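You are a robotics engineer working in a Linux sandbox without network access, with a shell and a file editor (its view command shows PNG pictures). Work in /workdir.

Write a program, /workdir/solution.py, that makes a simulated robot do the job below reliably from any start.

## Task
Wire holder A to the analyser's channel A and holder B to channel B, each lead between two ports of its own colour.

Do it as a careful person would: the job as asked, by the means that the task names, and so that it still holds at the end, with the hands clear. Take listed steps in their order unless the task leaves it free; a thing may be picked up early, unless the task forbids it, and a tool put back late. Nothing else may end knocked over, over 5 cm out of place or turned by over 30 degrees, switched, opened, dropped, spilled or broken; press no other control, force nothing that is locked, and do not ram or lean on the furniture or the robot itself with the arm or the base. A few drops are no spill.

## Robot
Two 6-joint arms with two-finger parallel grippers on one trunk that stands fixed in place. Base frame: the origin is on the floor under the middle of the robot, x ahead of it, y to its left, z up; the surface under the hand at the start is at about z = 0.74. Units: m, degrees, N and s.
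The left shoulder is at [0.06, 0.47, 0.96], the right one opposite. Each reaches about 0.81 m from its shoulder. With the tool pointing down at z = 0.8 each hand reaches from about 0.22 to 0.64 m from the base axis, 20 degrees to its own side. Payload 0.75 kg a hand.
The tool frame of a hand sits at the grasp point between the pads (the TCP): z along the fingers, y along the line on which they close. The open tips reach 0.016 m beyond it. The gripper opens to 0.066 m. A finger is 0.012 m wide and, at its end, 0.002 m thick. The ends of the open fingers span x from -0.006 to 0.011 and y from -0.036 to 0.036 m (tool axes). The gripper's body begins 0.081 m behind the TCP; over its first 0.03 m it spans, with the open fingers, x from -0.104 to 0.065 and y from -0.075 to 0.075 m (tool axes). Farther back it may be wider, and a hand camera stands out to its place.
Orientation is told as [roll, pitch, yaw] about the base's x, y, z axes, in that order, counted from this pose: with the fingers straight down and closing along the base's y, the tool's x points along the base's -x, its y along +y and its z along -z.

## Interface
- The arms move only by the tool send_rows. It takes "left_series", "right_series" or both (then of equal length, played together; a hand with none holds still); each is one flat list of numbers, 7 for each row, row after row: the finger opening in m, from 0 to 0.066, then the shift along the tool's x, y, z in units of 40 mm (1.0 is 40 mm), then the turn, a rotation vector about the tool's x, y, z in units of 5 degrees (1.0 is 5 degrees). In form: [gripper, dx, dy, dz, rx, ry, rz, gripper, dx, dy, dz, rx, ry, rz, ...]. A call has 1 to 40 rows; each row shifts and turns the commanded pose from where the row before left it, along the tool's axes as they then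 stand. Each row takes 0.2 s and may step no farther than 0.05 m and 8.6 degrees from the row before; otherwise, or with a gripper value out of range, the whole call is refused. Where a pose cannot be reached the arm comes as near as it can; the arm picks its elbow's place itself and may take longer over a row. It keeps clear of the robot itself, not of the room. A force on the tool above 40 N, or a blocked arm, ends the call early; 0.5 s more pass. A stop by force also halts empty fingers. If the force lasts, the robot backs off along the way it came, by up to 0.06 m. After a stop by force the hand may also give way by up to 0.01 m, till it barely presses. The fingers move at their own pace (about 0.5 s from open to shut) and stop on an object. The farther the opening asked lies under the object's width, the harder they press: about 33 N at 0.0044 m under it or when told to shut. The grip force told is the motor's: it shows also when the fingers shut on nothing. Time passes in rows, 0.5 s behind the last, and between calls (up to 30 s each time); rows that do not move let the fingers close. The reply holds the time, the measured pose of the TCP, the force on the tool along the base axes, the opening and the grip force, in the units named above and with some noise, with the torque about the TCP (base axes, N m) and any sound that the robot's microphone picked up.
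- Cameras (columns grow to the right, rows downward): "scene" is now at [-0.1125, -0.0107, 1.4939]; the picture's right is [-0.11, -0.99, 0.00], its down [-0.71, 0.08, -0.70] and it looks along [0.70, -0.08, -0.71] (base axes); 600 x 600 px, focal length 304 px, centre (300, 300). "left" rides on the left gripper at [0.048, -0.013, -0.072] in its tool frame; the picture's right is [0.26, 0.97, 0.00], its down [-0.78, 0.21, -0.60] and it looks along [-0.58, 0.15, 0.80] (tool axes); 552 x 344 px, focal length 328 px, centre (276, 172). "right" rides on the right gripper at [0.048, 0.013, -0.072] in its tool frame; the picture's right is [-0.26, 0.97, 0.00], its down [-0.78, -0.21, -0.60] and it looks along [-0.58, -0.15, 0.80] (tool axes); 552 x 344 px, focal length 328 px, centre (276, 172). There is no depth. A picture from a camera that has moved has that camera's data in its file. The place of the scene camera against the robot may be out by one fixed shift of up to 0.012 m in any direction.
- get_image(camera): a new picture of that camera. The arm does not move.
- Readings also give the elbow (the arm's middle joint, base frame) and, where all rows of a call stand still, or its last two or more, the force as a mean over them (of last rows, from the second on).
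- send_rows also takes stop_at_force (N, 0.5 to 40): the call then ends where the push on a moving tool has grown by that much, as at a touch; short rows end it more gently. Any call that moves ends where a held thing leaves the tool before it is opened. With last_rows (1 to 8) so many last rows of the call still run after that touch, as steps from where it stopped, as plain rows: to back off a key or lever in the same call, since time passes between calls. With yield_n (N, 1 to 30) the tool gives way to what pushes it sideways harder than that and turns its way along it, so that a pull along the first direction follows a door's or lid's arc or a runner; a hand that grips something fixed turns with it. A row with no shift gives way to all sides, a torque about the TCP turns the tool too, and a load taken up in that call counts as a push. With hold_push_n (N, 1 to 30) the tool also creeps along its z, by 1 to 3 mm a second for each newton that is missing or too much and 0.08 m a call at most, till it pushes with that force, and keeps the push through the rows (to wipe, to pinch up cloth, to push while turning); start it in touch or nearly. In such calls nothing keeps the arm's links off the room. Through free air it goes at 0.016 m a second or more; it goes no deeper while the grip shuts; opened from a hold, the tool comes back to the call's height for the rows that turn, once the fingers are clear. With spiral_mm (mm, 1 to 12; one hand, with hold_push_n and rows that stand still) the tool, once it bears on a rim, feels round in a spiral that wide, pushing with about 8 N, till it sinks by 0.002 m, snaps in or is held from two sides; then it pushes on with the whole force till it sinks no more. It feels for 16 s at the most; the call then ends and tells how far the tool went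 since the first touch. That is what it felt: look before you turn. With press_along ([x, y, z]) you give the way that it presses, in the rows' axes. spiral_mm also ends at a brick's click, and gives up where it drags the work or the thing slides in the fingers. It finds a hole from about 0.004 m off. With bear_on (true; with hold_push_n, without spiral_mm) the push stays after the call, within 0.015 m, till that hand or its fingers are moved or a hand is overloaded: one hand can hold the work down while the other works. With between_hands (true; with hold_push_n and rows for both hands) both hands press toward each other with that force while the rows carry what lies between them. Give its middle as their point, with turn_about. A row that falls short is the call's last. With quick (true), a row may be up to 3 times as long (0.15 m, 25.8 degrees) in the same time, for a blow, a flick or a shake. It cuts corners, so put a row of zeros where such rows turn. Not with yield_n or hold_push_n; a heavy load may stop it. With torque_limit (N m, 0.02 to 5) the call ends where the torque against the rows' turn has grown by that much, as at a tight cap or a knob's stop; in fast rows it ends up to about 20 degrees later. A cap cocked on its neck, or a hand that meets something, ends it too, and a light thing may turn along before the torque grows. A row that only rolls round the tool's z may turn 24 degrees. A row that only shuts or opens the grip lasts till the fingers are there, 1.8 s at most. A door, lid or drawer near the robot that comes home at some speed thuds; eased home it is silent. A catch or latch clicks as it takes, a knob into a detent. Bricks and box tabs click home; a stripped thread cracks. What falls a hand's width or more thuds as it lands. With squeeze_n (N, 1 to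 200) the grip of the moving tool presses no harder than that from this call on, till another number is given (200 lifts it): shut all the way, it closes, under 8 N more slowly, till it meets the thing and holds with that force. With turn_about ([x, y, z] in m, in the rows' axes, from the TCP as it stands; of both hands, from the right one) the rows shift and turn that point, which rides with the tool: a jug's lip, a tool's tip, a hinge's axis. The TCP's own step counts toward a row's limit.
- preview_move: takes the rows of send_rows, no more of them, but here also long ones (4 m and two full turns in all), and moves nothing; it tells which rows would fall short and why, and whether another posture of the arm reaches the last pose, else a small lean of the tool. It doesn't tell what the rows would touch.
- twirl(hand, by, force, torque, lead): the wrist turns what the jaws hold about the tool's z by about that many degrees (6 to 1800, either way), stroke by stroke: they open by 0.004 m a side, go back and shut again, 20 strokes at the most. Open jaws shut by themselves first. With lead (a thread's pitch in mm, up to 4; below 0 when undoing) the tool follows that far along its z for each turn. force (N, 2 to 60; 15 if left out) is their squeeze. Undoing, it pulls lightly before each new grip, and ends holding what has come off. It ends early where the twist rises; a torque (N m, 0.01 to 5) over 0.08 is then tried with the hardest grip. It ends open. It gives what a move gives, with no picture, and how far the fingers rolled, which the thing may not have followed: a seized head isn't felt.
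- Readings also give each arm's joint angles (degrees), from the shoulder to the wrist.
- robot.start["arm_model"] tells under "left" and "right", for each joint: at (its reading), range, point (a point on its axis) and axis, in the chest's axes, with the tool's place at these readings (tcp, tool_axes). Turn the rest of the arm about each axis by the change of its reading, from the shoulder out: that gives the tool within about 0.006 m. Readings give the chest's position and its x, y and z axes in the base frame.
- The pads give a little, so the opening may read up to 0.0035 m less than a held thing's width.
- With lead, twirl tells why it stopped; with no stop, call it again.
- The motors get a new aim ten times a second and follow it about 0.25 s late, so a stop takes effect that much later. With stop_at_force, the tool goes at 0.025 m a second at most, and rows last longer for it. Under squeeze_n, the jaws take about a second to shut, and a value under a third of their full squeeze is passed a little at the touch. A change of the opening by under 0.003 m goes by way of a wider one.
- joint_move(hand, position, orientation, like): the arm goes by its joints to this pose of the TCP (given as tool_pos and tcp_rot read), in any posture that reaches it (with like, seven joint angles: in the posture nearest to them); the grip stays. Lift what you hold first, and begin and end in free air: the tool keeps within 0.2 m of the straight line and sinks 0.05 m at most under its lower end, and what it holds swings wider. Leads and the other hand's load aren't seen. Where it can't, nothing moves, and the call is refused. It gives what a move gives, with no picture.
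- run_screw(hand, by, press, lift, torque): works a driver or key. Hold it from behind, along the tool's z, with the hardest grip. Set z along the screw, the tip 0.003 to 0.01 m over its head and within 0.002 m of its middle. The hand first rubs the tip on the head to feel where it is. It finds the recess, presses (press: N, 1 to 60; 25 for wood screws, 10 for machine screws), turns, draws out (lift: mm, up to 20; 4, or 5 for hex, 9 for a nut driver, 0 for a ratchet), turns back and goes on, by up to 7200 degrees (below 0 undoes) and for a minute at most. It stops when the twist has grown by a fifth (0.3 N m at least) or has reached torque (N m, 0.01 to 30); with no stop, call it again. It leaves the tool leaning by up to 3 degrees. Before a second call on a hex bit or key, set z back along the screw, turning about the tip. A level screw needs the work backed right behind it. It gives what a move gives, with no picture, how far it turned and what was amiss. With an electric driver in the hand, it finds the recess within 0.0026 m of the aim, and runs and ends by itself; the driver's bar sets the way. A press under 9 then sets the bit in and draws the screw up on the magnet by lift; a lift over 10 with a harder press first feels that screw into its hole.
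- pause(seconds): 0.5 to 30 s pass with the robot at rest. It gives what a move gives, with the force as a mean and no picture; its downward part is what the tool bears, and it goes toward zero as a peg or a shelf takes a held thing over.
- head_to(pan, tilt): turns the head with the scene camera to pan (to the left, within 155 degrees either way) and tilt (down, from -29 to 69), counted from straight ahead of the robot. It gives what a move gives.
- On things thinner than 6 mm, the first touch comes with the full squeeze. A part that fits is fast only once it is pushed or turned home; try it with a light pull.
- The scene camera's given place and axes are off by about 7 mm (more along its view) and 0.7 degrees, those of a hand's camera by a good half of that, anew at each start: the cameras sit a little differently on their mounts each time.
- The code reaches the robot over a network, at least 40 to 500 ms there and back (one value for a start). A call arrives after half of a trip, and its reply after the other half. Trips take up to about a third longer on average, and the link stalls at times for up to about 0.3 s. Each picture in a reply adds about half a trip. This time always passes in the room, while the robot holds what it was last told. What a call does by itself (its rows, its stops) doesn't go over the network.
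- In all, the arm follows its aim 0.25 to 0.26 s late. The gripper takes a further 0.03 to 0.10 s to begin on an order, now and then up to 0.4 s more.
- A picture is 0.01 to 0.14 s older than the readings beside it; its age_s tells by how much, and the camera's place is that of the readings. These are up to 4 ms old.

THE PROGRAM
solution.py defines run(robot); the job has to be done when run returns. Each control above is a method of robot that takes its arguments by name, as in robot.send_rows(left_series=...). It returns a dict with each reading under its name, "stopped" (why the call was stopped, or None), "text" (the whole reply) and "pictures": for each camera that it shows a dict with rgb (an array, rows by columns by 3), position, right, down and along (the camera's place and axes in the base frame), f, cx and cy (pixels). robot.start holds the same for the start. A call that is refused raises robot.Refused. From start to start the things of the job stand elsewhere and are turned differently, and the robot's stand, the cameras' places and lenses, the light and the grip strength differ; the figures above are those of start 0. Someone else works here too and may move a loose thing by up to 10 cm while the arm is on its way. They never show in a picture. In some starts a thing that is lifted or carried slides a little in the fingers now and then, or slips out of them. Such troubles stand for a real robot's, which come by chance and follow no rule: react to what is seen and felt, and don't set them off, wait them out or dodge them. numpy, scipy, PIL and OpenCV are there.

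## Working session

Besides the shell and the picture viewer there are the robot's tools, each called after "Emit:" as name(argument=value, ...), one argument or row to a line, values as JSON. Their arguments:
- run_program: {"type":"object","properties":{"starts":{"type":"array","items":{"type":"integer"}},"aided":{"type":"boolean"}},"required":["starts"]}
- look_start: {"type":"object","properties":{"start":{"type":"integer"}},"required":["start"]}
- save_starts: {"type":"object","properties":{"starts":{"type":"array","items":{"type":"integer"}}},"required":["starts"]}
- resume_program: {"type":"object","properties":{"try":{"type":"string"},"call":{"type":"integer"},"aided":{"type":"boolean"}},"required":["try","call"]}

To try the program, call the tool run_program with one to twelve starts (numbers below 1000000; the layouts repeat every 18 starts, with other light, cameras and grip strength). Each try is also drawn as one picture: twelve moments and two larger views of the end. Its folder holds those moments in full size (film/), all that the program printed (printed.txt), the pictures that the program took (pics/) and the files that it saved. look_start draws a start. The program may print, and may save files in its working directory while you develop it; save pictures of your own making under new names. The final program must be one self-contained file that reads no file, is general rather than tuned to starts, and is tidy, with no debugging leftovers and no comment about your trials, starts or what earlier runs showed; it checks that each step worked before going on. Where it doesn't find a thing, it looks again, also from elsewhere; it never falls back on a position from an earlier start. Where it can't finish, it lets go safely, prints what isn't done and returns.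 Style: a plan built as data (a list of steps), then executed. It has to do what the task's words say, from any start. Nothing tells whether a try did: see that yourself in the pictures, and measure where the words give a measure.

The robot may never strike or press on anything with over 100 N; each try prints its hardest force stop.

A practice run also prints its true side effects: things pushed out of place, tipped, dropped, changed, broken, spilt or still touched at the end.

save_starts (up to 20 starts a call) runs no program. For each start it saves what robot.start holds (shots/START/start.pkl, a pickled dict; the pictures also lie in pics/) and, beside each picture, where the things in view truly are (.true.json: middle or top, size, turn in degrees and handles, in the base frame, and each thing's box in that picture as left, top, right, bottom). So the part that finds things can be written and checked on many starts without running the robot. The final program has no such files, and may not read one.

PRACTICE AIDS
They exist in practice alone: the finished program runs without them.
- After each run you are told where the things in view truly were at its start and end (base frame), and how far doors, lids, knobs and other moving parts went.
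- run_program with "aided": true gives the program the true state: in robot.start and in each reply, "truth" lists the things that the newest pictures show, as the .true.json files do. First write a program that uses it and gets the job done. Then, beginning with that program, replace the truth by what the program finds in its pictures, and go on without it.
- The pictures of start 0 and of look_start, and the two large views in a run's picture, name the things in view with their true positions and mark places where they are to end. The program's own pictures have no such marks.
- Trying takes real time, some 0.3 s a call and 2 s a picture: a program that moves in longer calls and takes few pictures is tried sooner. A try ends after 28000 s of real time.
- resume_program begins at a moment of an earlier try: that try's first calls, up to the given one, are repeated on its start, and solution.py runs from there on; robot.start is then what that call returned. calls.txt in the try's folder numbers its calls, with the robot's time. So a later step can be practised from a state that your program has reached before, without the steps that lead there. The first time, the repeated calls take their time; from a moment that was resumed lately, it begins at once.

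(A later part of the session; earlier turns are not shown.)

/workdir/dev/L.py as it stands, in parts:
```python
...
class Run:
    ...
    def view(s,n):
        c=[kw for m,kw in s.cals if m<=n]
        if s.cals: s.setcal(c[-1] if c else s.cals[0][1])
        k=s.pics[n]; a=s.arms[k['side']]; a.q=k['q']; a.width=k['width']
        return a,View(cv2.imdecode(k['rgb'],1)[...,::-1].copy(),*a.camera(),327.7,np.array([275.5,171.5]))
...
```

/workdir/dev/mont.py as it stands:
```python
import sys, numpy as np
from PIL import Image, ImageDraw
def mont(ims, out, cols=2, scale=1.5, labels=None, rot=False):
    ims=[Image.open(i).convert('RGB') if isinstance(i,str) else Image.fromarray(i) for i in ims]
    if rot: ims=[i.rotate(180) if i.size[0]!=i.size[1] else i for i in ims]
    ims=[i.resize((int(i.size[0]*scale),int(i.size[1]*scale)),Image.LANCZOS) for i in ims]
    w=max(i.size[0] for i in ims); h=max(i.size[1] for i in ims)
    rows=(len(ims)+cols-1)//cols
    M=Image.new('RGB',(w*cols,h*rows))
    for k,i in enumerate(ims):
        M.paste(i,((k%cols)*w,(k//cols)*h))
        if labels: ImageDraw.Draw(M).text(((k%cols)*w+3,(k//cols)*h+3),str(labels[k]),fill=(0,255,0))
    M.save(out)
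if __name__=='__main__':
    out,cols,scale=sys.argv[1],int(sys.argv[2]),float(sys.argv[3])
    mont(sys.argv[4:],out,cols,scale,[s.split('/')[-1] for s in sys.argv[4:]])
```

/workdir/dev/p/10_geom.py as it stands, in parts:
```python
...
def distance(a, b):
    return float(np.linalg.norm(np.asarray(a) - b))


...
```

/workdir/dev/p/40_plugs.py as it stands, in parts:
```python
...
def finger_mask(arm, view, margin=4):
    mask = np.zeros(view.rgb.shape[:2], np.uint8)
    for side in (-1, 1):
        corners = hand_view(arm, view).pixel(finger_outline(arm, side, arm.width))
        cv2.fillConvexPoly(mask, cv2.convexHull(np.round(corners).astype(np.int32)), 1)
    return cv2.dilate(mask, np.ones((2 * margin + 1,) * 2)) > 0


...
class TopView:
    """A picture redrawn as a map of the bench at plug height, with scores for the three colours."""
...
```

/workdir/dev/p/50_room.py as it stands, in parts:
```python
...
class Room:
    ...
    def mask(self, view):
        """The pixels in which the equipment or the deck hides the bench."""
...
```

Emit:
run_program(
  starts=[0,1,2,3,4,5,6,7,8],
  aided=true,
)

```text
start 0: the program ran to its end; ended at 101 s after 58 calls; force stops 0; side effects: none; picture: runs/008_start0/film.png
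truly, at the start (base frame, m): red lead middle [0.338, 0.228, 0.743]; red plug middle [0.364, 0.393, 0.746], turned 29.0 degrees; red plug middle [0.323, 0.061, 0.746], turned 166.0 degrees; black lead middle [0.331, 0.06, 0.743]; black plug middle [0.354, 0.226, 0.746], turned 154.0 degrees; black plug middle [0.297, -0.103, 0.746], turned 166.0 degrees; yellow lead middle [0.416, 0.162, 0.743]; yellow plug middle [0.403, 0.328, 0.746], turned 169.0 degrees; yellow plug middle [0.43, -0.003, 0.746], turned 146.0 degrees; red lead middle [0.44, -0.247, 0.743]; red plug middle [0.414, -0.082, 0.746], turned 131.0 degrees; red plug middle [0.467, -0.412, 0.746], turned 32.0 degrees; black lead middle [0.468, -0.38, 0.743]; black plug middle [0.437, -0.213, 0.746], turned 21.0 degrees; black plug middle [0.536, -0.532, 0.746], turned -166.0 degrees; yellow lead middle [0.328, -0.339, 0.743]
truly, at the end (base frame, m): red lead middle [0.338, 0.228, 0.743]; red plug middle [0.364, 0.393, 0.746], turned 29.0 degrees; red plug middle [0.323, 0.061, 0.746], turned 166.0 degrees; black lead middle [0.331, 0.06, 0.743]; black plug middle [0.354, 0.226, 0.746], turned 154.0 degrees; black plug middle [0.297, -0.103, 0.746], turned 166.0 degrees; yellow lead middle [0.416, 0.162, 0.743]; yellow plug middle [0.403, 0.328, 0.746], turned 169.0 degrees; yellow plug middle [0.43, -0.003, 0.746], turned 146.0 degrees; red lead middle [0.44, -0.247, 0.743]; red plug middle [0.414, -0.082, 0.746], turned 131.0 degrees; red plug middle [0.467, -0.412, 0.746], turned 32.0 degrees; black lead middle [0.468, -0.38, 0.743]; black plug middle [0.437, -0.213, 0.746], turned 21.0 degrees; black plug middle [0.536, -0.532, 0.746], turned -166.0 degrees; yellow lead middle [0.328, -0.339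, 0.743]
[58 101s] done

start 1: the program ran to its end; ended at 94 s after 54 calls; force stops 0; side effects: none; picture: runs/008_start1/film.png
truly, at the start (base frame, m): red lead middle [0.278, 0.086, 0.743]; red plug middle [0.288, 0.252, 0.746], turned 112.0 degrees; red plug middle [0.267, -0.081, 0.746], turned 156.0 degrees; black lead middle [0.414, 0.073, 0.743]; black plug middle [0.398, 0.239, 0.746], turned 82.0 degrees; black plug middle [0.436, -0.093, 0.746], turned -178.0 degrees; yellow lead middle [0.48, 0.208, 0.743]; yellow plug middle [0.521, 0.368, 0.746], turned 150.0 degrees; yellow plug middle [0.439, 0.047, 0.746], turned 82.0 degrees; red lead middle [0.468, -0.233, 0.743]; red plug middle [0.479, -0.066, 0.746], turned 112.0 degrees; red plug middle [0.457, -0.4, 0.746], turned 156.0 degrees; black lead middle [0.394, -0.275, 0.743]; black plug middle [0.376, -0.109, 0.746], turned 135.0 degrees; black plug middle [0.412, -0.441, 0.746], turned -176.0 degrees; yellow lead middle [0.333, -0.331, 0.743]
truly, at the end (base frame, m): red lead middle [0.278, 0.086, 0.743]; red plug middle [0.288, 0.252, 0.746], turned 112.0 degrees; red plug middle [0.267, -0.081, 0.746], turned 156.0 degrees; black lead middle [0.414, 0.073, 0.743]; black plug middle [0.398, 0.239, 0.746], turned 82.0 degrees; black plug middle [0.436, -0.093, 0.746], turned -178.0 degrees; yellow lead middle [0.48, 0.208, 0.743]; yellow plug middle [0.521, 0.368, 0.746], turned 150.0 degrees; yellow plug middle [0.439, 0.047, 0.746], turned 82.0 degrees; red lead middle [0.468, -0.233, 0.743]; red plug middle [0.479, -0.066, 0.746], turned 112.0 degrees; red plug middle [0.457, -0.4, 0.746], turned 156.0 degrees; black lead middle [0.394, -0.275, 0.743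]; black plug middle [0.376, -0.109, 0.746], turned 135.0 degrees; black plug middle [0.412, -0.441, 0.746], turned -176.0 degrees; yellow lead middle [0.333, -0.331, 0.743]
[54 94s] done

start 2: the program ran to its end; ended at 88 s after 50 calls; force stops 0; side effects: none; picture: runs/008_start2/film.png
truly, at the start (base frame, m): red lead middle [0.331, 0.062, 0.743]; red plug middle [0.316, 0.228, 0.746], turned 121.0 degrees; red plug middle [0.347, -0.104, 0.746], turned 165.0 degrees; black lead middle [0.42, 0.085, 0.743]; black plug middle [0.437, 0.251, 0.746], turned 123.0 degrees; black plug middle [0.403, -0.081, 0.746], turned 172.0 degrees; yellow lead middle [0.497, 0.014, 0.743]; yellow plug middle [0.517, 0.179, 0.746], turned 158.0 degrees; yellow plug middle [0.478, -0.151, 0.746], turned 135.0 degrees; red lead middle [0.381, -0.373, 0.743]; red plug middle [0.334, -0.213, 0.746], turned 134.0 degrees; red plug middle [0.428, -0.534, 0.746], turned 175.0 degrees; black lead middle [0.475, -0.406, 0.743]; black plug middle [0.484, -0.239, 0.746], turned 128.0 degrees; black plug middle [0.466, -0.572, 0.746], turned 165.0 degrees; yellow lead middle [0.435, -0.502, 0.743]
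truly, at the end (base frame, m): red lead middle [0.331, 0.062, 0.743]; red plug middle [0.316, 0.228, 0.746], turned 121.0 degrees; red plug middle [0.347, -0.104, 0.746], turned 165.0 degrees; black lead middle [0.42, 0.085, 0.743]; black plug middle [0.437, 0.251, 0.746], turned 123.0 degrees; black plug middle [0.403, -0.081, 0.746], turned 172.0 degrees; yellow lead middle [0.497, 0.014, 0.743]; yellow plug middle [0.517, 0.179, 0.746], turned 158.0 degrees; yellow plug middle [0.478, -0.151, 0.746], turned 135.0 degrees; red lead middle [0.381, -0.373, 0.743]; red plug middle [0.334, -0.213, 0.746], turned 134.0 degrees; red plug middle [0.428, -0.534, 0.746], turned 175.0 degrees; black lead middle [0.475, -0.406, 0.743]; black plug middle [0.484, -0.239, 0.746], turned 128.0 degrees; black plug middle [0.466, -0.572, 0.746], turned 165.0 degrees; yellow lead middle [0.435, -0.502, 0.743]
[50 88s] done

start 3: the program ran to its end; ended at 104 s after 52 calls; force stops 0; side effects: none; picture: runs/008_start3/film.png
truly, at the start (base frame, m): red lead middle [0.359, 0.215, 0.743]; red plug middle [0.302, 0.371, 0.746], turned 105.0 degrees; red plug middle [0.416, 0.057, 0.746], turned -164.0 degrees; black lead middle [0.287, 0.021, 0.743]; black plug middle [0.297, 0.188, 0.746], turned 126.0 degrees; black plug middle [0.277, -0.146, 0.746], turned 175.0 degrees; yellow lead middle [0.399, 0.099, 0.744]; yellow plug middle [0.433, 0.26, 0.746], turned 165.0 degrees; yellow plug middle [0.377, -0.067, 0.746], turned 85.0 degrees; red lead middle [0.413, -0.443, 0.743]; red plug middle [0.408, -0.277, 0.746], turned 117.0 degrees; red plug middle [0.418, -0.611, 0.746], turned 161.0 degrees; black lead middle [0.366, -0.418, 0.743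]; black plug middle [0.345, -0.252, 0.746], turned 136.0 degrees; black plug middle [0.386, -0.584, 0.746], turned -175.0 degrees; yellow lead middle [0.231, -0.346, 0.743]
truly, at the end (base frame, m): red lead middle [0.359, 0.215, 0.743]; red plug middle [0.302, 0.371, 0.746], turned 105.0 degrees; red plug middle [0.416, 0.057, 0.746], turned -164.0 degrees; black lead middle [0.287, 0.021, 0.743]; black plug middle [0.297, 0.188, 0.746], turned 126.0 degrees; black plug middle [0.277, -0.146, 0.746], turned 175.0 degrees; yellow lead middle [0.399, 0.099, 0.744]; yellow plug middle [0.433, 0.26, 0.746], turned 165.0 degrees; yellow plug middle [0.377, -0.067, 0.746], turned 85.0 degrees; red lead middle [0.413, -0.443, 0.743]; red plug middle [0.408, -0.277, 0.746], turned 117.0 degrees; red plug middle [0.418, -0.611, 0.746], turned 161.0 degrees; black lead middle [0.366, -0.418, 0.743]; black plug middle [0.345, -0.252, 0.746], turned 136.0 degrees; black plug middle [0.386, -0.584, 0.746], turned -175.0 degrees; yellow lead middle [0.231, -0.346, 0.743]
[52 103s] done

start 4: the program ran to its end; ended at 91 s after 58 calls; force stops 0; side effects: none; picture: runs/008_start4/film.png
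truly, at the start (base frame, m): red lead middle [0.363, 0.139, 0.743]; red plug middle [0.401, 0.302, 0.746], turned 102.0 degrees; red plug middle [0.325, -0.023, 0.746], turned 146.0 degrees; black lead middle [0.464, 0.221, 0.743]; black plug middle [0.432, 0.384, 0.746], turned 177.0 degrees; black plug middle [0.499, 0.058, 0.746], turned 153.0 degrees; yellow lead middle [0.464, 0.175, 0.744]; yellow plug middle [0.482, 0.34, 0.746], turned 177.0 degrees; yellow plug middle [0.44, 0.011, 0.746], turned -7.0 degrees; red lead middle [0.356, -0.239, 0.743]; red plug middle [0.366, -0.072, 0.746], turned 112.0 degrees; red plug middle [0.346, -0.406, 0.746], turned 155.0 degrees; black lead middle [0.455, -0.305, 0.743]; black plug middle [0.427, -0.14, 0.746], turned 139.0 degrees; black plug middle [0.482, -0.47, 0.746], turned -173.0 degrees; yellow lead middle [0.326, -0.408, 0.743]
truly, at the end (base frame, m): red lead middle [0.363, 0.139, 0.743]; red plug middle [0.401, 0.302, 0.746], turned 102.0 degrees; red plug middle [0.325, -0.023, 0.746], turned 146.0 degrees; black lead middle [0.464, 0.221, 0.743]; black plug middle [0.432, 0.384, 0.746], turned 177.0 degrees; black plug middle [0.499, 0.058, 0.746], turned 153.0 degrees; yellow lead middle [0.464, 0.175, 0.744]; yellow plug middle [0.482, 0.34, 0.746], turned 177.0 degrees; yellow plug middle [0.44, 0.011, 0.746], turned -7.0 degrees; red lead middle [0.356, -0.239, 0.743]; red plug middle [0.366, -0.072, 0.746], turned 112.0 degrees; red plug middle [0.346, -0.406, 0.746], turned 155.0 degrees; black lead middle [0.455, -0.305, 0.743]; black plug middle [0.427, -0.14, 0.746], turned 139.0 degrees; black plug middle [0.482, -0.47, 0.746], turned -173.0 degrees; yellow lead middle [0.326, -0.408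, 0.743]
[58 91s] done

start 5: the program ran to its end; ended at 91 s after 56 calls; force stops 0; side effects: none; picture: runs/008_start5/film.png
truly, at the start (base frame, m): red lead middle [0.32, 0.055, 0.743]; red plug middle [0.324, 0.221, 0.746], turned 114.0 degrees; red plug middle [0.316, -0.112, 0.746], turned 158.0 degrees; black lead middle [0.454, 0.158, 0.743]; black plug middle [0.437, 0.321, 0.746], turned 2.0 degrees; black plug middle [0.481, -0.005, 0.746], turned 169.0 degrees; yellow lead middle [0.45, 0.146, 0.744]; yellow plug middle [0.501, 0.303, 0.746], turned 168.0 degrees; yellow plug middle [0.395, -0.01, 0.746], turned -18.0 degrees; red lead middle [0.373, -0.433, 0.743]; red plug middle [0.367, -0.266, 0.746], turned 171.0 degrees; red plug middle [0.379, -0.6, 0.746], turned 159.0 degrees; black lead middle [0.442, -0.443, 0.743]; black plug middle [0.43, -0.276, 0.746], turned 133.0 degrees; black plug middle [0.453, -0.61, 0.746], turned -178.0 degrees; yellow lead middle [0.365, -0.295, 0.745]
truly, at the end (base frame, m): red lead middle [0.32, 0.055, 0.743]; red plug middle [0.324, 0.221, 0.746], turned 114.0 degrees; red plug middle [0.316, -0.112, 0.746], turned 158.0 degrees; black lead middle [0.454, 0.158, 0.743]; black plug middle [0.437, 0.321, 0.746], turned 2.0 degrees; black plug middle [0.481, -0.005, 0.746], turned 169.0 degrees; yellow lead middle [0.45, 0.146, 0.744]; yellow plug middle [0.501, 0.303, 0.746], turned 168.0 degrees; yellow plug middle [0.395, -0.01, 0.746], turned -18.0 degrees; red lead middle [0.373, -0.433, 0.743]; red plug middle [0.367, -0.266, 0.746], turned 171.0 degrees; red plug middle [0.379, -0.6, 0.746], turned 159.0 degrees; black lead middle [0.442, -0.443, 0.743];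 black plug middle [0.43, -0.276, 0.746], turned 133.0 degrees; black plug middle [0.453, -0.61, 0.746], turned -178.0 degrees; yellow lead middle [0.365, -0.295, 0.745]
[56 91s] done

start 6: the program ran to its end; ended at 115 s after 58 calls; force stops 0; side effects: none; picture: runs/008_start6/film.png
truly, at the start (base frame, m): red lead middle [0.303, 0.102, 0.743]; red plug middle [0.321, 0.268, 0.746], turned 109.0 degrees; red plug middle [0.285, -0.064, 0.746], turned 153.0 degrees; black lead middle [0.375, 0.174, 0.743]; black plug middle [0.354, 0.339, 0.746], turned 136.0 degrees; black plug middle [0.395, 0.008, 0.746], turned -175.0 degrees; yellow lead middle [0.457, 0.102, 0.743]; yellow plug middle [0.486, 0.265, 0.746], turned 155.0 degrees; yellow plug middle [0.428, -0.062, 0.746], turned 131.0 degrees; red lead middle [0.468, -0.367, 0.746]; red plug middle [0.456, -0.2, 0.746], turned -176.0 degrees; red plug middle [0.481, -0.533, 0.746], turned 5.0 degrees; black lead middle [0.44, -0.297, 0.743]; black plug middle [0.412, -0.133, 0.746], turned 173.0 degrees; black plug middle [0.468, -0.462, 0.746], turned 18.0 degrees; yellow lead middle [0.331, -0.292, 0.743]
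truly, at the end (base frame, m): red lead middle [0.303, 0.102, 0.743]; red plug middle [0.321, 0.268, 0.746], turned 109.0 degrees; red plug middle [0.285, -0.064, 0.746], turned 153.0 degrees; black lead middle [0.375, 0.174, 0.743]; black plug middle [0.354, 0.339, 0.746], turned 136.0 degrees; black plug middle [0.395, 0.008, 0.746], turned -175.0 degrees; yellow lead middle [0.457, 0.102, 0.743]; yellow plug middle [0.486, 0.265, 0.746], turned 155.0 degrees; yellow plug middle [0.428, -0.062, 0.746], turned 131.0 degrees; red lead middle [0.468, -0.367, 0.746]; red plug middle [0.456, -0.2, 0.746], turned -176.0 degrees; red plug middle [0.481, -0.533, 0.746], turned 5.0 degrees; black lead middle [0.44, -0.297, 0.743]; black plug middle [0.412, -0.133, 0.746], turned 173.0 degrees; black plug middle [0.468, -0.462, 0.746], turned 18.0 degrees; yellow lead middle [0.331, -0.292, 0.743]
[58 114s] done

start 7: the program ran to its end; ended at 90 s after 56 calls; force stops 0; side effects: none; picture: runs/008_start7/film.png
truly, at the start (base frame, m): red lead middle [0.292, 0.015, 0.745]; red plug middle [0.306, 0.181, 0.746], turned 174.0 degrees; red plug middle [0.288, -0.152, 0.746], turned -1.0 degrees; black lead middle [0.342, 0.086, 0.743]; black plug middle [0.39, 0.245, 0.746], turned 141.0 degrees; black plug middle [0.293, -0.074, 0.746], turned -7.0 degrees; yellow lead middle [0.449, 0.119, 0.743]; yellow plug middle [0.479, 0.282, 0.746], turned 154.0 degrees; yellow plug middle [0.419, -0.045, 0.746], turned 131.0 degrees; red lead middle [0.422, -0.21, 0.744]; red plug middle [0.458, -0.046, 0.746], turned 167.0 degrees; red plug middle [0.388, -0.373, 0.746], turned -4.0 degrees; black lead middle [0.419, -0.332, 0.743]; black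 plug middle [0.436, -0.166, 0.746], turned -12.0 degrees; black plug middle [0.404, -0.498, 0.746], turned 174.0 degrees; yellow lead middle [0.313, -0.355, 0.743]
truly, at the end (base frame, m): red lead middle [0.292, 0.015, 0.745]; red plug middle [0.306, 0.181, 0.746], turned 174.0 degrees; red plug middle [0.288, -0.152, 0.746], turned -1.0 degrees; black lead middle [0.342, 0.086, 0.743]; black plug middle [0.39, 0.245, 0.746], turned 141.0 degrees; black plug middle [0.293, -0.074, 0.746], turned -7.0 degrees; yellow lead middle [0.449, 0.119, 0.743]; yellow plug middle [0.479, 0.282, 0.746], turned 154.0 degrees; yellow plug middle [0.419, -0.045, 0.746], turned 131.0 degrees; red lead middle [0.422, -0.21, 0.744]; red plug middle [0.458, -0.046, 0.746], turned 167.0 degrees; red plug middle [0.388, -0.373, 0.746], turned -4.0 degrees; black lead middle [0.419, -0.332, 0.743]; black plug middle [0.436, -0.166, 0.746], turned -12.0 degrees; black plug middle [0.404, -0.498, 0.746], turned 174.0 degrees; yellow lead middle [0.313, -0.355, 0.743]
[56 90s] done

start 8: the program ran to its end; ended at 87 s after 52 calls; force stops 0; side effects: none; picture: runs/008_start8/film.png
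truly, at the start (base frame, m): red lead middle [0.325, 0.252, 0.743]; red plug middle [0.315, 0.419, 0.746], turned 119.0 degrees; red plug middle [0.335, 0.085, 0.746], turned 163.0 degrees; black lead middle [0.414, 0.191, 0.743]; black plug middle [0.4, 0.357, 0.746], turned 145.0 degrees; black plug middle [0.428, 0.024, 0.746], turned 177.0 degrees; yellow lead middle [0.436, 0.252, 0.744]; yellow plug middle [0.485, 0.409, 0.746], turned 161.0 degrees; yellow plug middle [0.382, 0.097, 0.746], turned -23.0 degrees; red lead middle [0.29, -0.184, 0.743]; red plug middle [0.286, -0.017, 0.746], turned 119.0 degrees; red plug middle [0.295, -0.351, 0.746], turned 160.0 degrees; black lead middle [0.367, -0.227, 0.743]; black plug middle [0.372, -0.06, 0.746], turned 130.0 degrees; black plug middle [0.361, -0.394, 0.746], turned 167.0 degrees; yellow lead middle [0.314, -0.393, 0.743]
truly, at the end (base frame, m): red lead middle [0.325, 0.252, 0.743]; red plug middle [0.315, 0.419, 0.746], turned 119.0 degrees; red plug middle [0.335, 0.085, 0.746], turned 163.0 degrees; black lead middle [0.414, 0.191, 0.743]; black plug middle [0.4, 0.357, 0.746], turned 145.0 degrees; black plug middle [0.428, 0.024, 0.746], turned 177.0 degrees; yellow lead middle [0.436, 0.252, 0.744]; yellow plug middle [0.485, 0.409, 0.746], turned 161.0 degrees; yellow plug middle [0.382, 0.097, 0.746], turned -23.0 degrees; red lead middle [0.29, -0.184, 0.743]; red plug middle [0.286, -0.017, 0.746], turned 119.0 degrees; red plug middle [0.295, -0.351, 0.746], turned 160.0 degrees; black lead middle [0.367, -0.227, 0.743]; black plug middle [0.372, -0.06, 0.746], turned 130.0 degrees; black plug middle [0.361, -0.394, 0.746], turned 167.0 degrees; yellow lead middle [0.314, -0.393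, 0.743]
[52 86s] done
```

Emit:
run_program(
  starts=[9,10,11,12,13,14,15,16,17],
  aided=true,
)

```text
start 9: the program ran to its end; ended at 7 s after 3 calls; force stops 0; side effects: none; picture: runs/009_start9/film.png
truly, at the start (base frame, m): red lead middle [0.28, 0.122, 0.743]; red plug middle [0.272, 0.289, 0.746], turned 118.0 degrees; red plug middle [0.288, -0.045, 0.746], turned 162.0 degrees; black lead middle [0.419, 0.206, 0.743]; black plug middle [0.468, 0.366, 0.746], turned 112.0 degrees; black plug middle [0.37, 0.047, 0.746], turned 161.0 degrees; yellow lead middle [0.493, 0.175, 0.743]; yellow plug middle [0.519, 0.339, 0.746], turned 155.0 degrees; yellow plug middle [0.467, 0.011, 0.746], turned 132.0 degrees; red lead middle [0.399, -0.223, 0.743]; red plug middle [0.419, -0.057, 0.746], turned 109.0 degrees; red plug middle [0.38, -0.389, 0.746], turned 153.0 degrees; black lead middle [0.467, -0.3, 0.743]; black plug middle [0.484, -0.134, 0.746], turned 124.0 degrees; black plug middle [0.45, -0.466, 0.746], turned 172.0 degrees; yellow lead middle [0.292, -0.31, 0.743]
truly, at the end (base frame, m): red lead middle [0.28, 0.122, 0.743]; red plug middle [0.272, 0.289, 0.746], turned 118.0 degrees; red plug middle [0.288, -0.045, 0.746], turned 162.0 degrees; black lead middle [0.419, 0.206, 0.743]; black plug middle [0.468, 0.366, 0.746], turned 112.0 degrees; black plug middle [0.37, 0.047, 0.746], turned 161.0 degrees; yellow lead middle [0.493, 0.175, 0.743]; yellow plug middle [0.519, 0.339, 0.746], turned 155.0 degrees; yellow plug middle [0.467, 0.011, 0.746], turned 132.0 degrees; red lead middle [0.399, -0.223, 0.743]; red plug middle [0.419, -0.057, 0.746], turned 109.0 degrees; red plug middle [0.38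, -0.389, 0.746], turned 153.0 degrees; black lead middle [0.467, -0.3, 0.743]; black plug middle [0.484, -0.134, 0.746], turned 124.0 degrees; black plug middle [0.45, -0.466, 0.746], turned 172.0 degrees; yellow lead middle [0.292, -0.31, 0.743]
Traceback (most recent call last):
  File "solution.py", line 734, in run
    _run(_P)
    ~~~~^^^^
  File "solution.py", line 690, in run
    (L, R), panels, room, cal = calibrate(robot)
                                ~~~~~~~~~^^^^^^^
  File "solution.py", line 638, in calibrate
    cal = Calibration(arms, panels); room = Room(panels)
  File "solution.py", line 409, in __init__
    self.rough = np.array([[*p.middle[:2], p.yaw] for p in panels])
                                                           ^^^^^^
TypeError: 'NoneType' object is not iterable

ine 409, in __init__
    self.rough = np.array([[*p.middle[:2], p.yaw] for p in panels])
                                                           ^^^^^^
TypeError: 'NoneType' object is not iterable

start 10: the program ran to its end; ended at 101 s after 48 calls; force stops 0; side effects: none; picture: runs/009_start10/film.png
truly, at the start (base frame, m): red lead middle [0.359, 0.12, 0.743]; red plug middle [0.299, 0.276, 0.746], turned 29.0 degrees; red plug middle [0.426, -0.034, 0.746], turned -163.0 degrees; black lead middle [0.247, -0.014, 0.743]; black plug middle [0.222, 0.151, 0.746], turned 138.0 degrees; black plug middle [0.273, -0.179, 0.746], turned -173.0 degrees; yellow lead middle [0.394, -0.014, 0.743]; yellow plug middle [0.404, 0.144, 0.746], turned -22.0 degrees; yellow plug middle [0.4, -0.176, 0.746], turned 178.0 degrees; red lead middle [0.373, -0.488, 0.744]; red plug middle [0.409, -0.326, 0.746], turned -11.0 degrees; red plug middle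 [0.341, -0.653, 0.746], turned 167.0 degrees; black lead middle [0.398, -0.325, 0.743]; black plug middle [0.431, -0.161, 0.746], turned 57.0 degrees; black plug middle [0.386, -0.492, 0.746], turned 168.0 degrees; yellow lead middle [0.282, -0.433, 0.743]
truly, at the end (base frame, m): red lead middle [0.359, 0.12, 0.743]; red plug middle [0.299, 0.276, 0.746], turned 29.0 degrees; red plug middle [0.426, -0.034, 0.746], turned -163.0 degrees; black lead middle [0.247, -0.014, 0.743]; black plug middle [0.222, 0.151, 0.746], turned 138.0 degrees; black plug middle [0.273, -0.179, 0.746], turned -173.0 degrees; yellow lead middle [0.394, -0.014, 0.743]; yellow plug middle [0.404, 0.144, 0.746], turned -22.0 degrees; yellow plug middle [0.4, -0.176, 0.746], turned 178.0 degrees; red lead middle [0.373, -0.488, 0.744]; red plug middle [0.409, -0.326, 0.746], turned -11.0 degrees; red plug middle [0.341, -0.653, 0.746], turned 167.0 degrees; black lead middle [0.398, -0.325, 0.743]; black plug middle [0.386, -0.492, 0.746], turned 168.0 degrees; yellow lead middle [0.282, -0.433, 0.743]; yellow plug middle [0.286, -0.268, 0.746], turned 163.0 degrees
[48 100s] done

start 11: the program ran to its end; ended at 91 s after 54 calls; force stops 0; side effects: none; picture: runs/009_start11/film.png
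truly, at the start (base frame, m): red lead middle [0.36, 0.198, 0.747]; red plug middle [0.414, 0.355, 0.746], turned 162.0 degrees; red plug middle [0.313, 0.037, 0.746], turned -17.0 degrees; black lead middle [0.34, 0.095, 0.743]; black plug middle [0.365, 0.26, 0.746], turned 169.0 degrees; black plug middle [0.316, -0.071, 0.746], turned 102.0 degrees; yellow lead middle [0.494, 0.161, 0.743]; yellow plug middle [0.507, 0.326, 0.746], turned 160.0 degrees; yellow plug middle [0.481, -0.005, 0.746], turned 137.0 degrees; red lead middle [0.372, -0.22, 0.743]; red plug middle [0.406, -0.061, 0.746], turned 177.0 degrees; red plug middle [0.34, -0.383, 0.746], turned 165.0 degrees; black lead middle [0.399, -0.212, 0.744]; black plug middle [0.357, -0.05, 0.746], turned -155.0 degrees; black plug middle [0.419, -0.379, 0.746], turned 10.0 degrees; yellow lead middle [0.303, -0.373, 0.743]
truly, at the end (base frame, m): red lead middle [0.36, 0.198, 0.747]; red plug middle [0.414, 0.355, 0.746], turned 162.0 degrees; red plug middle [0.313, 0.037, 0.746], turned -17.0 degrees; black lead middle [0.34, 0.095, 0.743]; black plug middle [0.365, 0.26, 0.746], turned 169.0 degrees; black plug middle [0.316, -0.071, 0.746], turned 102.0 degrees; yellow lead middle [0.494, 0.161, 0.743]; yellow plug middle [0.507, 0.326, 0.746], turned 160.0 degrees; yellow plug middle [0.481, -0.005, 0.746], turned 137.0 degrees; red lead middle [0.372, -0.22, 0.743]; red plug middle [0.406, -0.061, 0.746], turned 177.0 degrees; red plug middle [0.34, -0.383, 0.746], turned 165.0 degrees; black lead middle [0.399, -0.212, 0.744]; black plug middle [0.357, -0.05, 0.746], turned -155.0 degrees; black plug middle [0.419, -0.379, 0.746], turned 10.0 degrees; yellow lead middle [0.303, -0.373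, 0.743]
[54 91s] done

start 12: the program ran to its end; ended at 92 s after 52 calls; force stops 0; side effects: none; picture: runs/009_start12/film.png
truly, at the start (base frame, m): red lead middle [0.265, 0.182, 0.743]; red plug middle [0.267, 0.348, 0.746], turned 115.0 degrees; red plug middle [0.264, 0.014, 0.746], turned 159.0 degrees; black lead middle [0.332, 0.2, 0.743]; black plug middle [0.329, 0.367, 0.746], turned 130.0 degrees; black plug middle [0.335, 0.033, 0.746], turned 179.0 degrees; yellow lead middle [0.41, 0.198, 0.743]; yellow plug middle [0.427, 0.363, 0.746], turned 159.0 degrees; yellow plug middle [0.393, 0.033, 0.746], turned 136.0 degrees; red lead middle [0.32, -0.336, 0.743]; red plug middle [0.329, -0.169, 0.746], turned 114.0 degrees; red plug middle [0.311, -0.503, 0.746], turned 156.0 degrees; black lead middle [0.365, -0.224, 0.743]; black plug middle [0.383, -0.058, 0.746], turned 124.0 degrees; black plug middle [0.346, -0.39, 0.746], turned 162.0 degrees; yellow lead middle [0.228, -0.198, 0.743]
truly, at the end (base frame, m): red lead middle [0.265, 0.182, 0.743]; red plug middle [0.267, 0.348, 0.746], turned 115.0 degrees; red plug middle [0.264, 0.014, 0.746], turned 159.0 degrees; black lead middle [0.332, 0.2, 0.743]; black plug middle [0.329, 0.367, 0.746], turned 130.0 degrees; black plug middle [0.335, 0.033, 0.746], turned 179.0 degrees; yellow lead middle [0.41, 0.198, 0.743]; yellow plug middle [0.427, 0.363, 0.746], turned 159.0 degrees; yellow plug middle [0.393, 0.033, 0.746], turned 136.0 degrees; red lead middle [0.32, -0.336, 0.743]; red plug middle [0.329, -0.169, 0.746], turned 114.0 degrees; red plug middle [0.311, -0.503, 0.746], turned 156.0 degrees; black lead middle [0.365, -0.224, 0.743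]; black plug middle [0.383, -0.058, 0.746], turned 124.0 degrees; black plug middle [0.346, -0.39, 0.746], turned 162.0 degrees; yellow lead middle [0.228, -0.198, 0.743]
[52 92s] done

start 13: the program ran to its end; ended at 102 s after 58 calls; force stops 0; side effects: none; picture: runs/009_start13/film.png
truly, at the start (base frame, m): red lead middle [0.328, 0.15, 0.743]; red plug middle [0.33, 0.317, 0.746], turned 115.0 degrees; red plug middle [0.326, -0.017, 0.746], turned 159.0 degrees; black lead middle [0.389, 0.072, 0.743]; black plug middle [0.365, 0.237, 0.746], turned 141.0 degrees; black plug middle [0.414, -0.094, 0.746], turned -173.0 degrees; yellow lead middle [0.457, 0.16, 0.743]; yellow plug middle [0.44, 0.325, 0.746], turned 170.0 degrees; yellow plug middle [0.474, -0.005, 0.746], turned 147.0 degrees; red lead middle [0.287, -0.314, 0.744]; red plug middle [0.332, -0.154, 0.746], turned 50.0 degrees; red plug middle [0.27, -0.482, 0.746], turned 166.0 degrees; black lead middle [0.481, -0.364, 0.743]; black plug middle [0.449, -0.2, 0.746], turned 140.0 degrees; black plug middle [0.513, -0.527, 0.746], turned -171.0 degrees; yellow lead middle [0.282, -0.242, 0.743]
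truly, at the end (base frame, m): red lead middle [0.328, 0.15, 0.743]; red plug middle [0.33, 0.317, 0.746], turned 115.0 degrees; red plug middle [0.326, -0.017, 0.746], turned 159.0 degrees; black lead middle [0.389, 0.072, 0.743]; black plug middle [0.365, 0.237, 0.746], turned 141.0 degrees; black plug middle [0.414, -0.094, 0.746], turned -173.0 degrees; yellow lead middle [0.457, 0.16, 0.743]; yellow plug middle [0.44, 0.325, 0.746], turned 170.0 degrees; yellow plug middle [0.474, -0.005, 0.746], turned 147.0 degrees; red lead middle [0.287, -0.314, 0.744]; red plug middle [0.332, -0.154, 0.746], turned 50.0 degrees; red plug middle [0.27, -0.482, 0.746], turned 166.0 degrees; black lead middle [0.481, -0.364, 0.743]; black plug middle [0.449, -0.2, 0.746], turned 140.0 degrees; black plug middle [0.513, -0.527, 0.746], turned -171.0 degrees; yellow lead middle [0.282, -0.242, 0.743]
[58 101s] done

start 14: the program ran to its end; ended at 90 s after 52 calls; force stops 0; side effects: none; picture: runs/009_start14/film.png
truly, at the start (base frame, m): red lead middle [0.264, 0.191, 0.743]; red plug middle [0.26, 0.358, 0.746], turned 117.0 degrees; red plug middle [0.268, 0.024, 0.746], turned 161.0 degrees; black lead middle [0.316, 0.158, 0.743]; black plug middle [0.304, 0.324, 0.746], turned 133.0 degrees; black plug middle [0.327, -0.009, 0.746], turned -178.0 degrees; yellow lead middle [0.363, 0.229, 0.743]; yellow plug middle [0.376, 0.394, 0.746], turned 160.0 degrees; yellow plug middle [0.35, 0.063, 0.746], turned 137.0 degrees; red lead middle [0.415, -0.266, 0.743]; red plug middle [0.406, -0.1, 0.746], turned 119.0 degrees; red plug middle [0.423, -0.433, 0.746], turned 162.0 degrees; black lead middle [0.299, -0.254, 0.743]; black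 plug middle [0.29, -0.087, 0.746], turned 178.0 degrees; black plug middle [0.297, -0.42, 0.746], turned 4.0 degrees; yellow lead middle [0.322, -0.359, 0.743]
truly, at the end (base frame, m): red lead middle [0.264, 0.191, 0.743]; red plug middle [0.26, 0.358, 0.746], turned 117.0 degrees; red plug middle [0.268, 0.024, 0.746], turned 161.0 degrees; black lead middle [0.316, 0.158, 0.743]; black plug middle [0.304, 0.324, 0.746], turned 133.0 degrees; black plug middle [0.327, -0.009, 0.746], turned -178.0 degrees; yellow lead middle [0.363, 0.229, 0.743]; yellow plug middle [0.376, 0.394, 0.746], turned 160.0 degrees; yellow plug middle [0.35, 0.063, 0.746], turned 137.0 degrees; red lead middle [0.415, -0.266, 0.743]; red plug middle [0.406, -0.1, 0.746], turned 119.0 degrees; red plug middle [0.423, -0.433, 0.746], turned 162.0 degrees; black lead middle [0.299, -0.254, 0.743]; black plug middle [0.29, -0.087, 0.746], turned 178.0 degrees; black plug middle [0.297, -0.42, 0.746], turned 4.0 degrees; yellow lead middle [0.322, -0.359, 0.743]
[52 90s] done

start 15: the program ran to its end; ended at 92 s after 50 calls; force stops 0; side effects: none; picture: runs/009_start15/film.png
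truly, at the start (base frame, m): red lead middle [0.245, 0.105, 0.743]; red plug middle [0.232, 0.271, 0.746], turned 120.0 degrees; red plug middle [0.258, -0.062, 0.746], turned 164.0 degrees; black lead middle [0.346, 0.058, 0.743]; black plug middle [0.312, 0.221, 0.746], turned 144.0 degrees; black plug middle [0.38, -0.106, 0.746], turned -180.0 degrees; yellow lead middle [0.409, 0.134, 0.743]; yellow plug middle [0.407, 0.3, 0.746], turned 165.0 degrees; yellow plug middle [0.411, -0.032, 0.746], turned 142.0 degrees; red lead middle [0.375, -0.446, 0.743]; red plug middle [0.314, -0.291, 0.746], turned 142.0 degrees; red plug middle [0.436, -0.602, 0.746], turned -179.0 degrees; black lead middle [0.337, -0.324, 0.743]; black plug middle [0.307, -0.159, 0.746], turned 151.0 degrees; yellow lead middle [0.362, -0.512, 0.745]; yellow plug middle [0.388, -0.349, 0.746], turned 171.0 degrees
truly, at the end (base frame, m): red lead middle [0.245, 0.105, 0.743]; red plug middle [0.232, 0.271, 0.746], turned 120.0 degrees; red plug middle [0.258, -0.062, 0.746], turned 164.0 degrees; black lead middle [0.346, 0.058, 0.743]; black plug middle [0.312, 0.221, 0.746], turned 144.0 degrees; black plug middle [0.38, -0.106, 0.746], turned -180.0 degrees; yellow lead middle [0.409, 0.134, 0.743]; yellow plug middle [0.407, 0.3, 0.746], turned 165.0 degrees; yellow plug middle [0.411, -0.032, 0.746], turned 142.0 degrees; red lead middle [0.375, -0.446, 0.743]; red plug middle [0.314, -0.291, 0.746], turned 142.0 degrees; red plug middle [0.436, -0.602, 0.746], turned -179.0 degrees; black lead middle [0.337, -0.324, 0.743]; black plug middle [0.307, -0.159, 0.746], turned 151.0 degrees; black plug middle [0.36, -0.489, 0.746], turned 14.0 degrees; yellow lead middle [0.362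, -0.512, 0.745]
[50 92s] done

start 16: the program ran to its end; ended at 114 s after 57 calls; force stops 0; side effects: none; picture: runs/009_start16/film.png
truly, at the start (base frame, m): red lead middle [0.392, 0.167, 0.743]; red plug middle [0.402, 0.334, 0.746], turned 112.0 degrees; red plug middle [0.382, 0.001, 0.746], turned 156.0 degrees; black lead middle [0.475, 0.02, 0.743]; black plug middle [0.433, 0.181, 0.746], turned 88.0 degrees; black plug middle [0.517, -0.142, 0.746], turned -167.0 degrees; yellow lead middle [0.467, 0.076, 0.744]; yellow plug middle [0.489, 0.24, 0.746], turned -7.0 degrees; yellow plug middle [0.453, -0.09, 0.746], turned 177.0 degrees; red lead middle [0.384, -0.282, 0.743]; red plug middle [0.386, -0.115, 0.746], turned 115.0 degrees; red plug middle [0.382, -0.449, 0.746], turned 159.0 degrees; black lead middle [0.505, -0.389, 0.743]; black plug middle [0.503, -0.222, 0.746], turned 130.0 degrees; yellow lead middle [0.342, -0.436, 0.743]; yellow plug middle [0.337, -0.27, 0.746], turned 166.0 degrees
truly, at the end (base frame, m): red lead middle [0.392, 0.167, 0.743]; red plug middle [0.402, 0.334, 0.746], turned 112.0 degrees; red plug middle [0.382, 0.001, 0.746], turned 156.0 degrees; black lead middle [0.475, 0.02, 0.743]; black plug middle [0.433, 0.181, 0.746], turned 88.0 degrees; yellow lead middle [0.467, 0.076, 0.744]; yellow plug middle [0.489, 0.24, 0.746], turned -7.0 degrees; red lead middle [0.384, -0.282, 0.743]; red plug middle [0.386, -0.115, 0.746], turned 115.0 degrees; red plug middle [0.382, -0.449, 0.746], turned 159.0 degrees; black lead middle [0.505, -0.389, 0.743]; black plug middle [0.507, -0.556, 0.746], turned 179.0 degrees; yellow lead middle [0.342, -0.436, 0.743]; yellow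 plug middle [0.337, -0.27, 0.746], turned 166.0 degrees; yellow plug middle [0.347, -0.602, 0.746], turned 143.0 degrees; sealed battery carton middle [0.49, 0.532, 0.8], turned 0.0 degrees
[57 114s] done

start 17: the program ran to its end; ended at 86 s after 52 calls; force stops 0; side effects: none; picture: runs/009_start17/film.png
truly, at the start (base frame, m): red lead middle [0.272, 0.133, 0.743]; red plug middle [0.278, 0.3, 0.746], turned 114.0 degrees; red plug middle [0.267, -0.034, 0.746], turned 158.0 degrees; black lead middle [0.375, 0.204, 0.743]; black plug middle [0.327, 0.364, 0.746], turned 159.0 degrees; black plug middle [0.424, 0.044, 0.746], turned -164.0 degrees; yellow lead middle [0.408, 0.122, 0.744]; yellow plug middle [0.416, 0.288, 0.746], turned 123.0 degrees; yellow plug middle [0.431, -0.044, 0.746], turned 178.0 degrees; red lead middle [0.406, -0.382, 0.743]; red plug middle [0.425, -0.216, 0.746], turned 109.0 degrees; red plug middle [0.387, -0.548, 0.746], turned 153.0 degrees; black lead middle [0.346, -0.295, 0.743]; black plug middle [0.363, -0.129, 0.746], turned 123.0 degrees; black plug middle [0.328, -0.461, 0.746], turned 172.0 degrees; yellow lead middle [0.274, -0.299, 0.743]
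truly, at the end (base frame, m): red lead middle [0.272, 0.133, 0.743]; red plug middle [0.278, 0.3, 0.746], turned 114.0 degrees; red plug middle [0.267, -0.034, 0.746], turned 158.0 degrees; black lead middle [0.375, 0.204, 0.743]; black plug middle [0.327, 0.364, 0.746], turned 159.0 degrees; black plug middle [0.424, 0.044, 0.746], turned -164.0 degrees; yellow lead middle [0.408, 0.122, 0.744]; yellow plug middle [0.416, 0.288, 0.746], turned 123.0 degrees; yellow plug middle [0.431, -0.044, 0.746], turned 178.0 degrees; red lead middle [0.406, -0.382, 0.743]; red plug middle [0.425, -0.216, 0.746], turned 109.0 degrees; red plug middle [0.387, -0.548, 0.746], turned 153.0 degrees; black lead middle [0.346, -0.295, 0.743]; black plug middle [0.363, -0.129, 0.746], turned 123.0 degrees; black plug middle [0.328, -0.461, 0.746], turned 172.0 degrees; yellow lead middle [0.274, -0.299, 0.743]
[52 86s] done
```

```bash
cd /workdir; cat >> dev/L.py <<'EOF'
def survey_run(s): return Run(('008' if s<9 else '009')+f'_start{s}')
def all_truth(r):
    out=[]
    for _,_,d in r.log:
        for t in d.get('truth',[]):
            if 'plug' in t['name'] and not any(c==t['name'].split()[0] and distance(p,t['centre'])<0.003 for c,p in out): out.append((t['name'].split()[0],np.array(t['centre'])))
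    return out
EOF
rm -f /tmp/a.png; python3 - <<'EOF'
import sys; sys.path.insert(0,'dev')
from L import *
ims=[]
for s in (0,5,10,11):
    r=survey_run(s); ns=[n for n in r.pics if n>r.cals[0][0]]
    x=r.panels[1].middle[0]; low=[x-0.34,r.panels[3].middle[1]-0.33]; high=[x+0.1,r.panels[0].middle[1]+0.38]
    best=None
    for n in ns:
        a,v=r.view(n); t=TopView(v,finger_mask(a,v)|r.room.mask(v),low,high)
        X,Y=np.meshgrid(*(np.arange(p,q,0.001) for p,q in zip(low,high)),indexing='ij')
        q=t.known/np.sqrt((X-v.place[0])**2+(Y-v.place[1])**2+(v.place[2]-0.746)**2)
        if best is None: best=np.zeros_like(q); im=np.zeros_like(t.image)
        m=q>best; im[m]=t.image[m]; best[m]=q[m]
    ims.append(np.clip(im[::-1,::-1]*1.3,0,255).astype(np.uint8)[:440,:1280])
sc=np.array(Image.open(sorted(glob.glob('runs/009_start9/pics/*scene.png'))[-1]).convert('RGB'))
ims=[cv2.resize(i,(900,310),interpolation=cv2.INTER_AREA) for i in ims]+[cv2.resize(sc[270:380,150:470],(900,310),interpolation=cv2.INTER_CUBIC)]
mont(ims,'/tmp/a.png',2,0.95)
EOF
```

```text
(no output)
```

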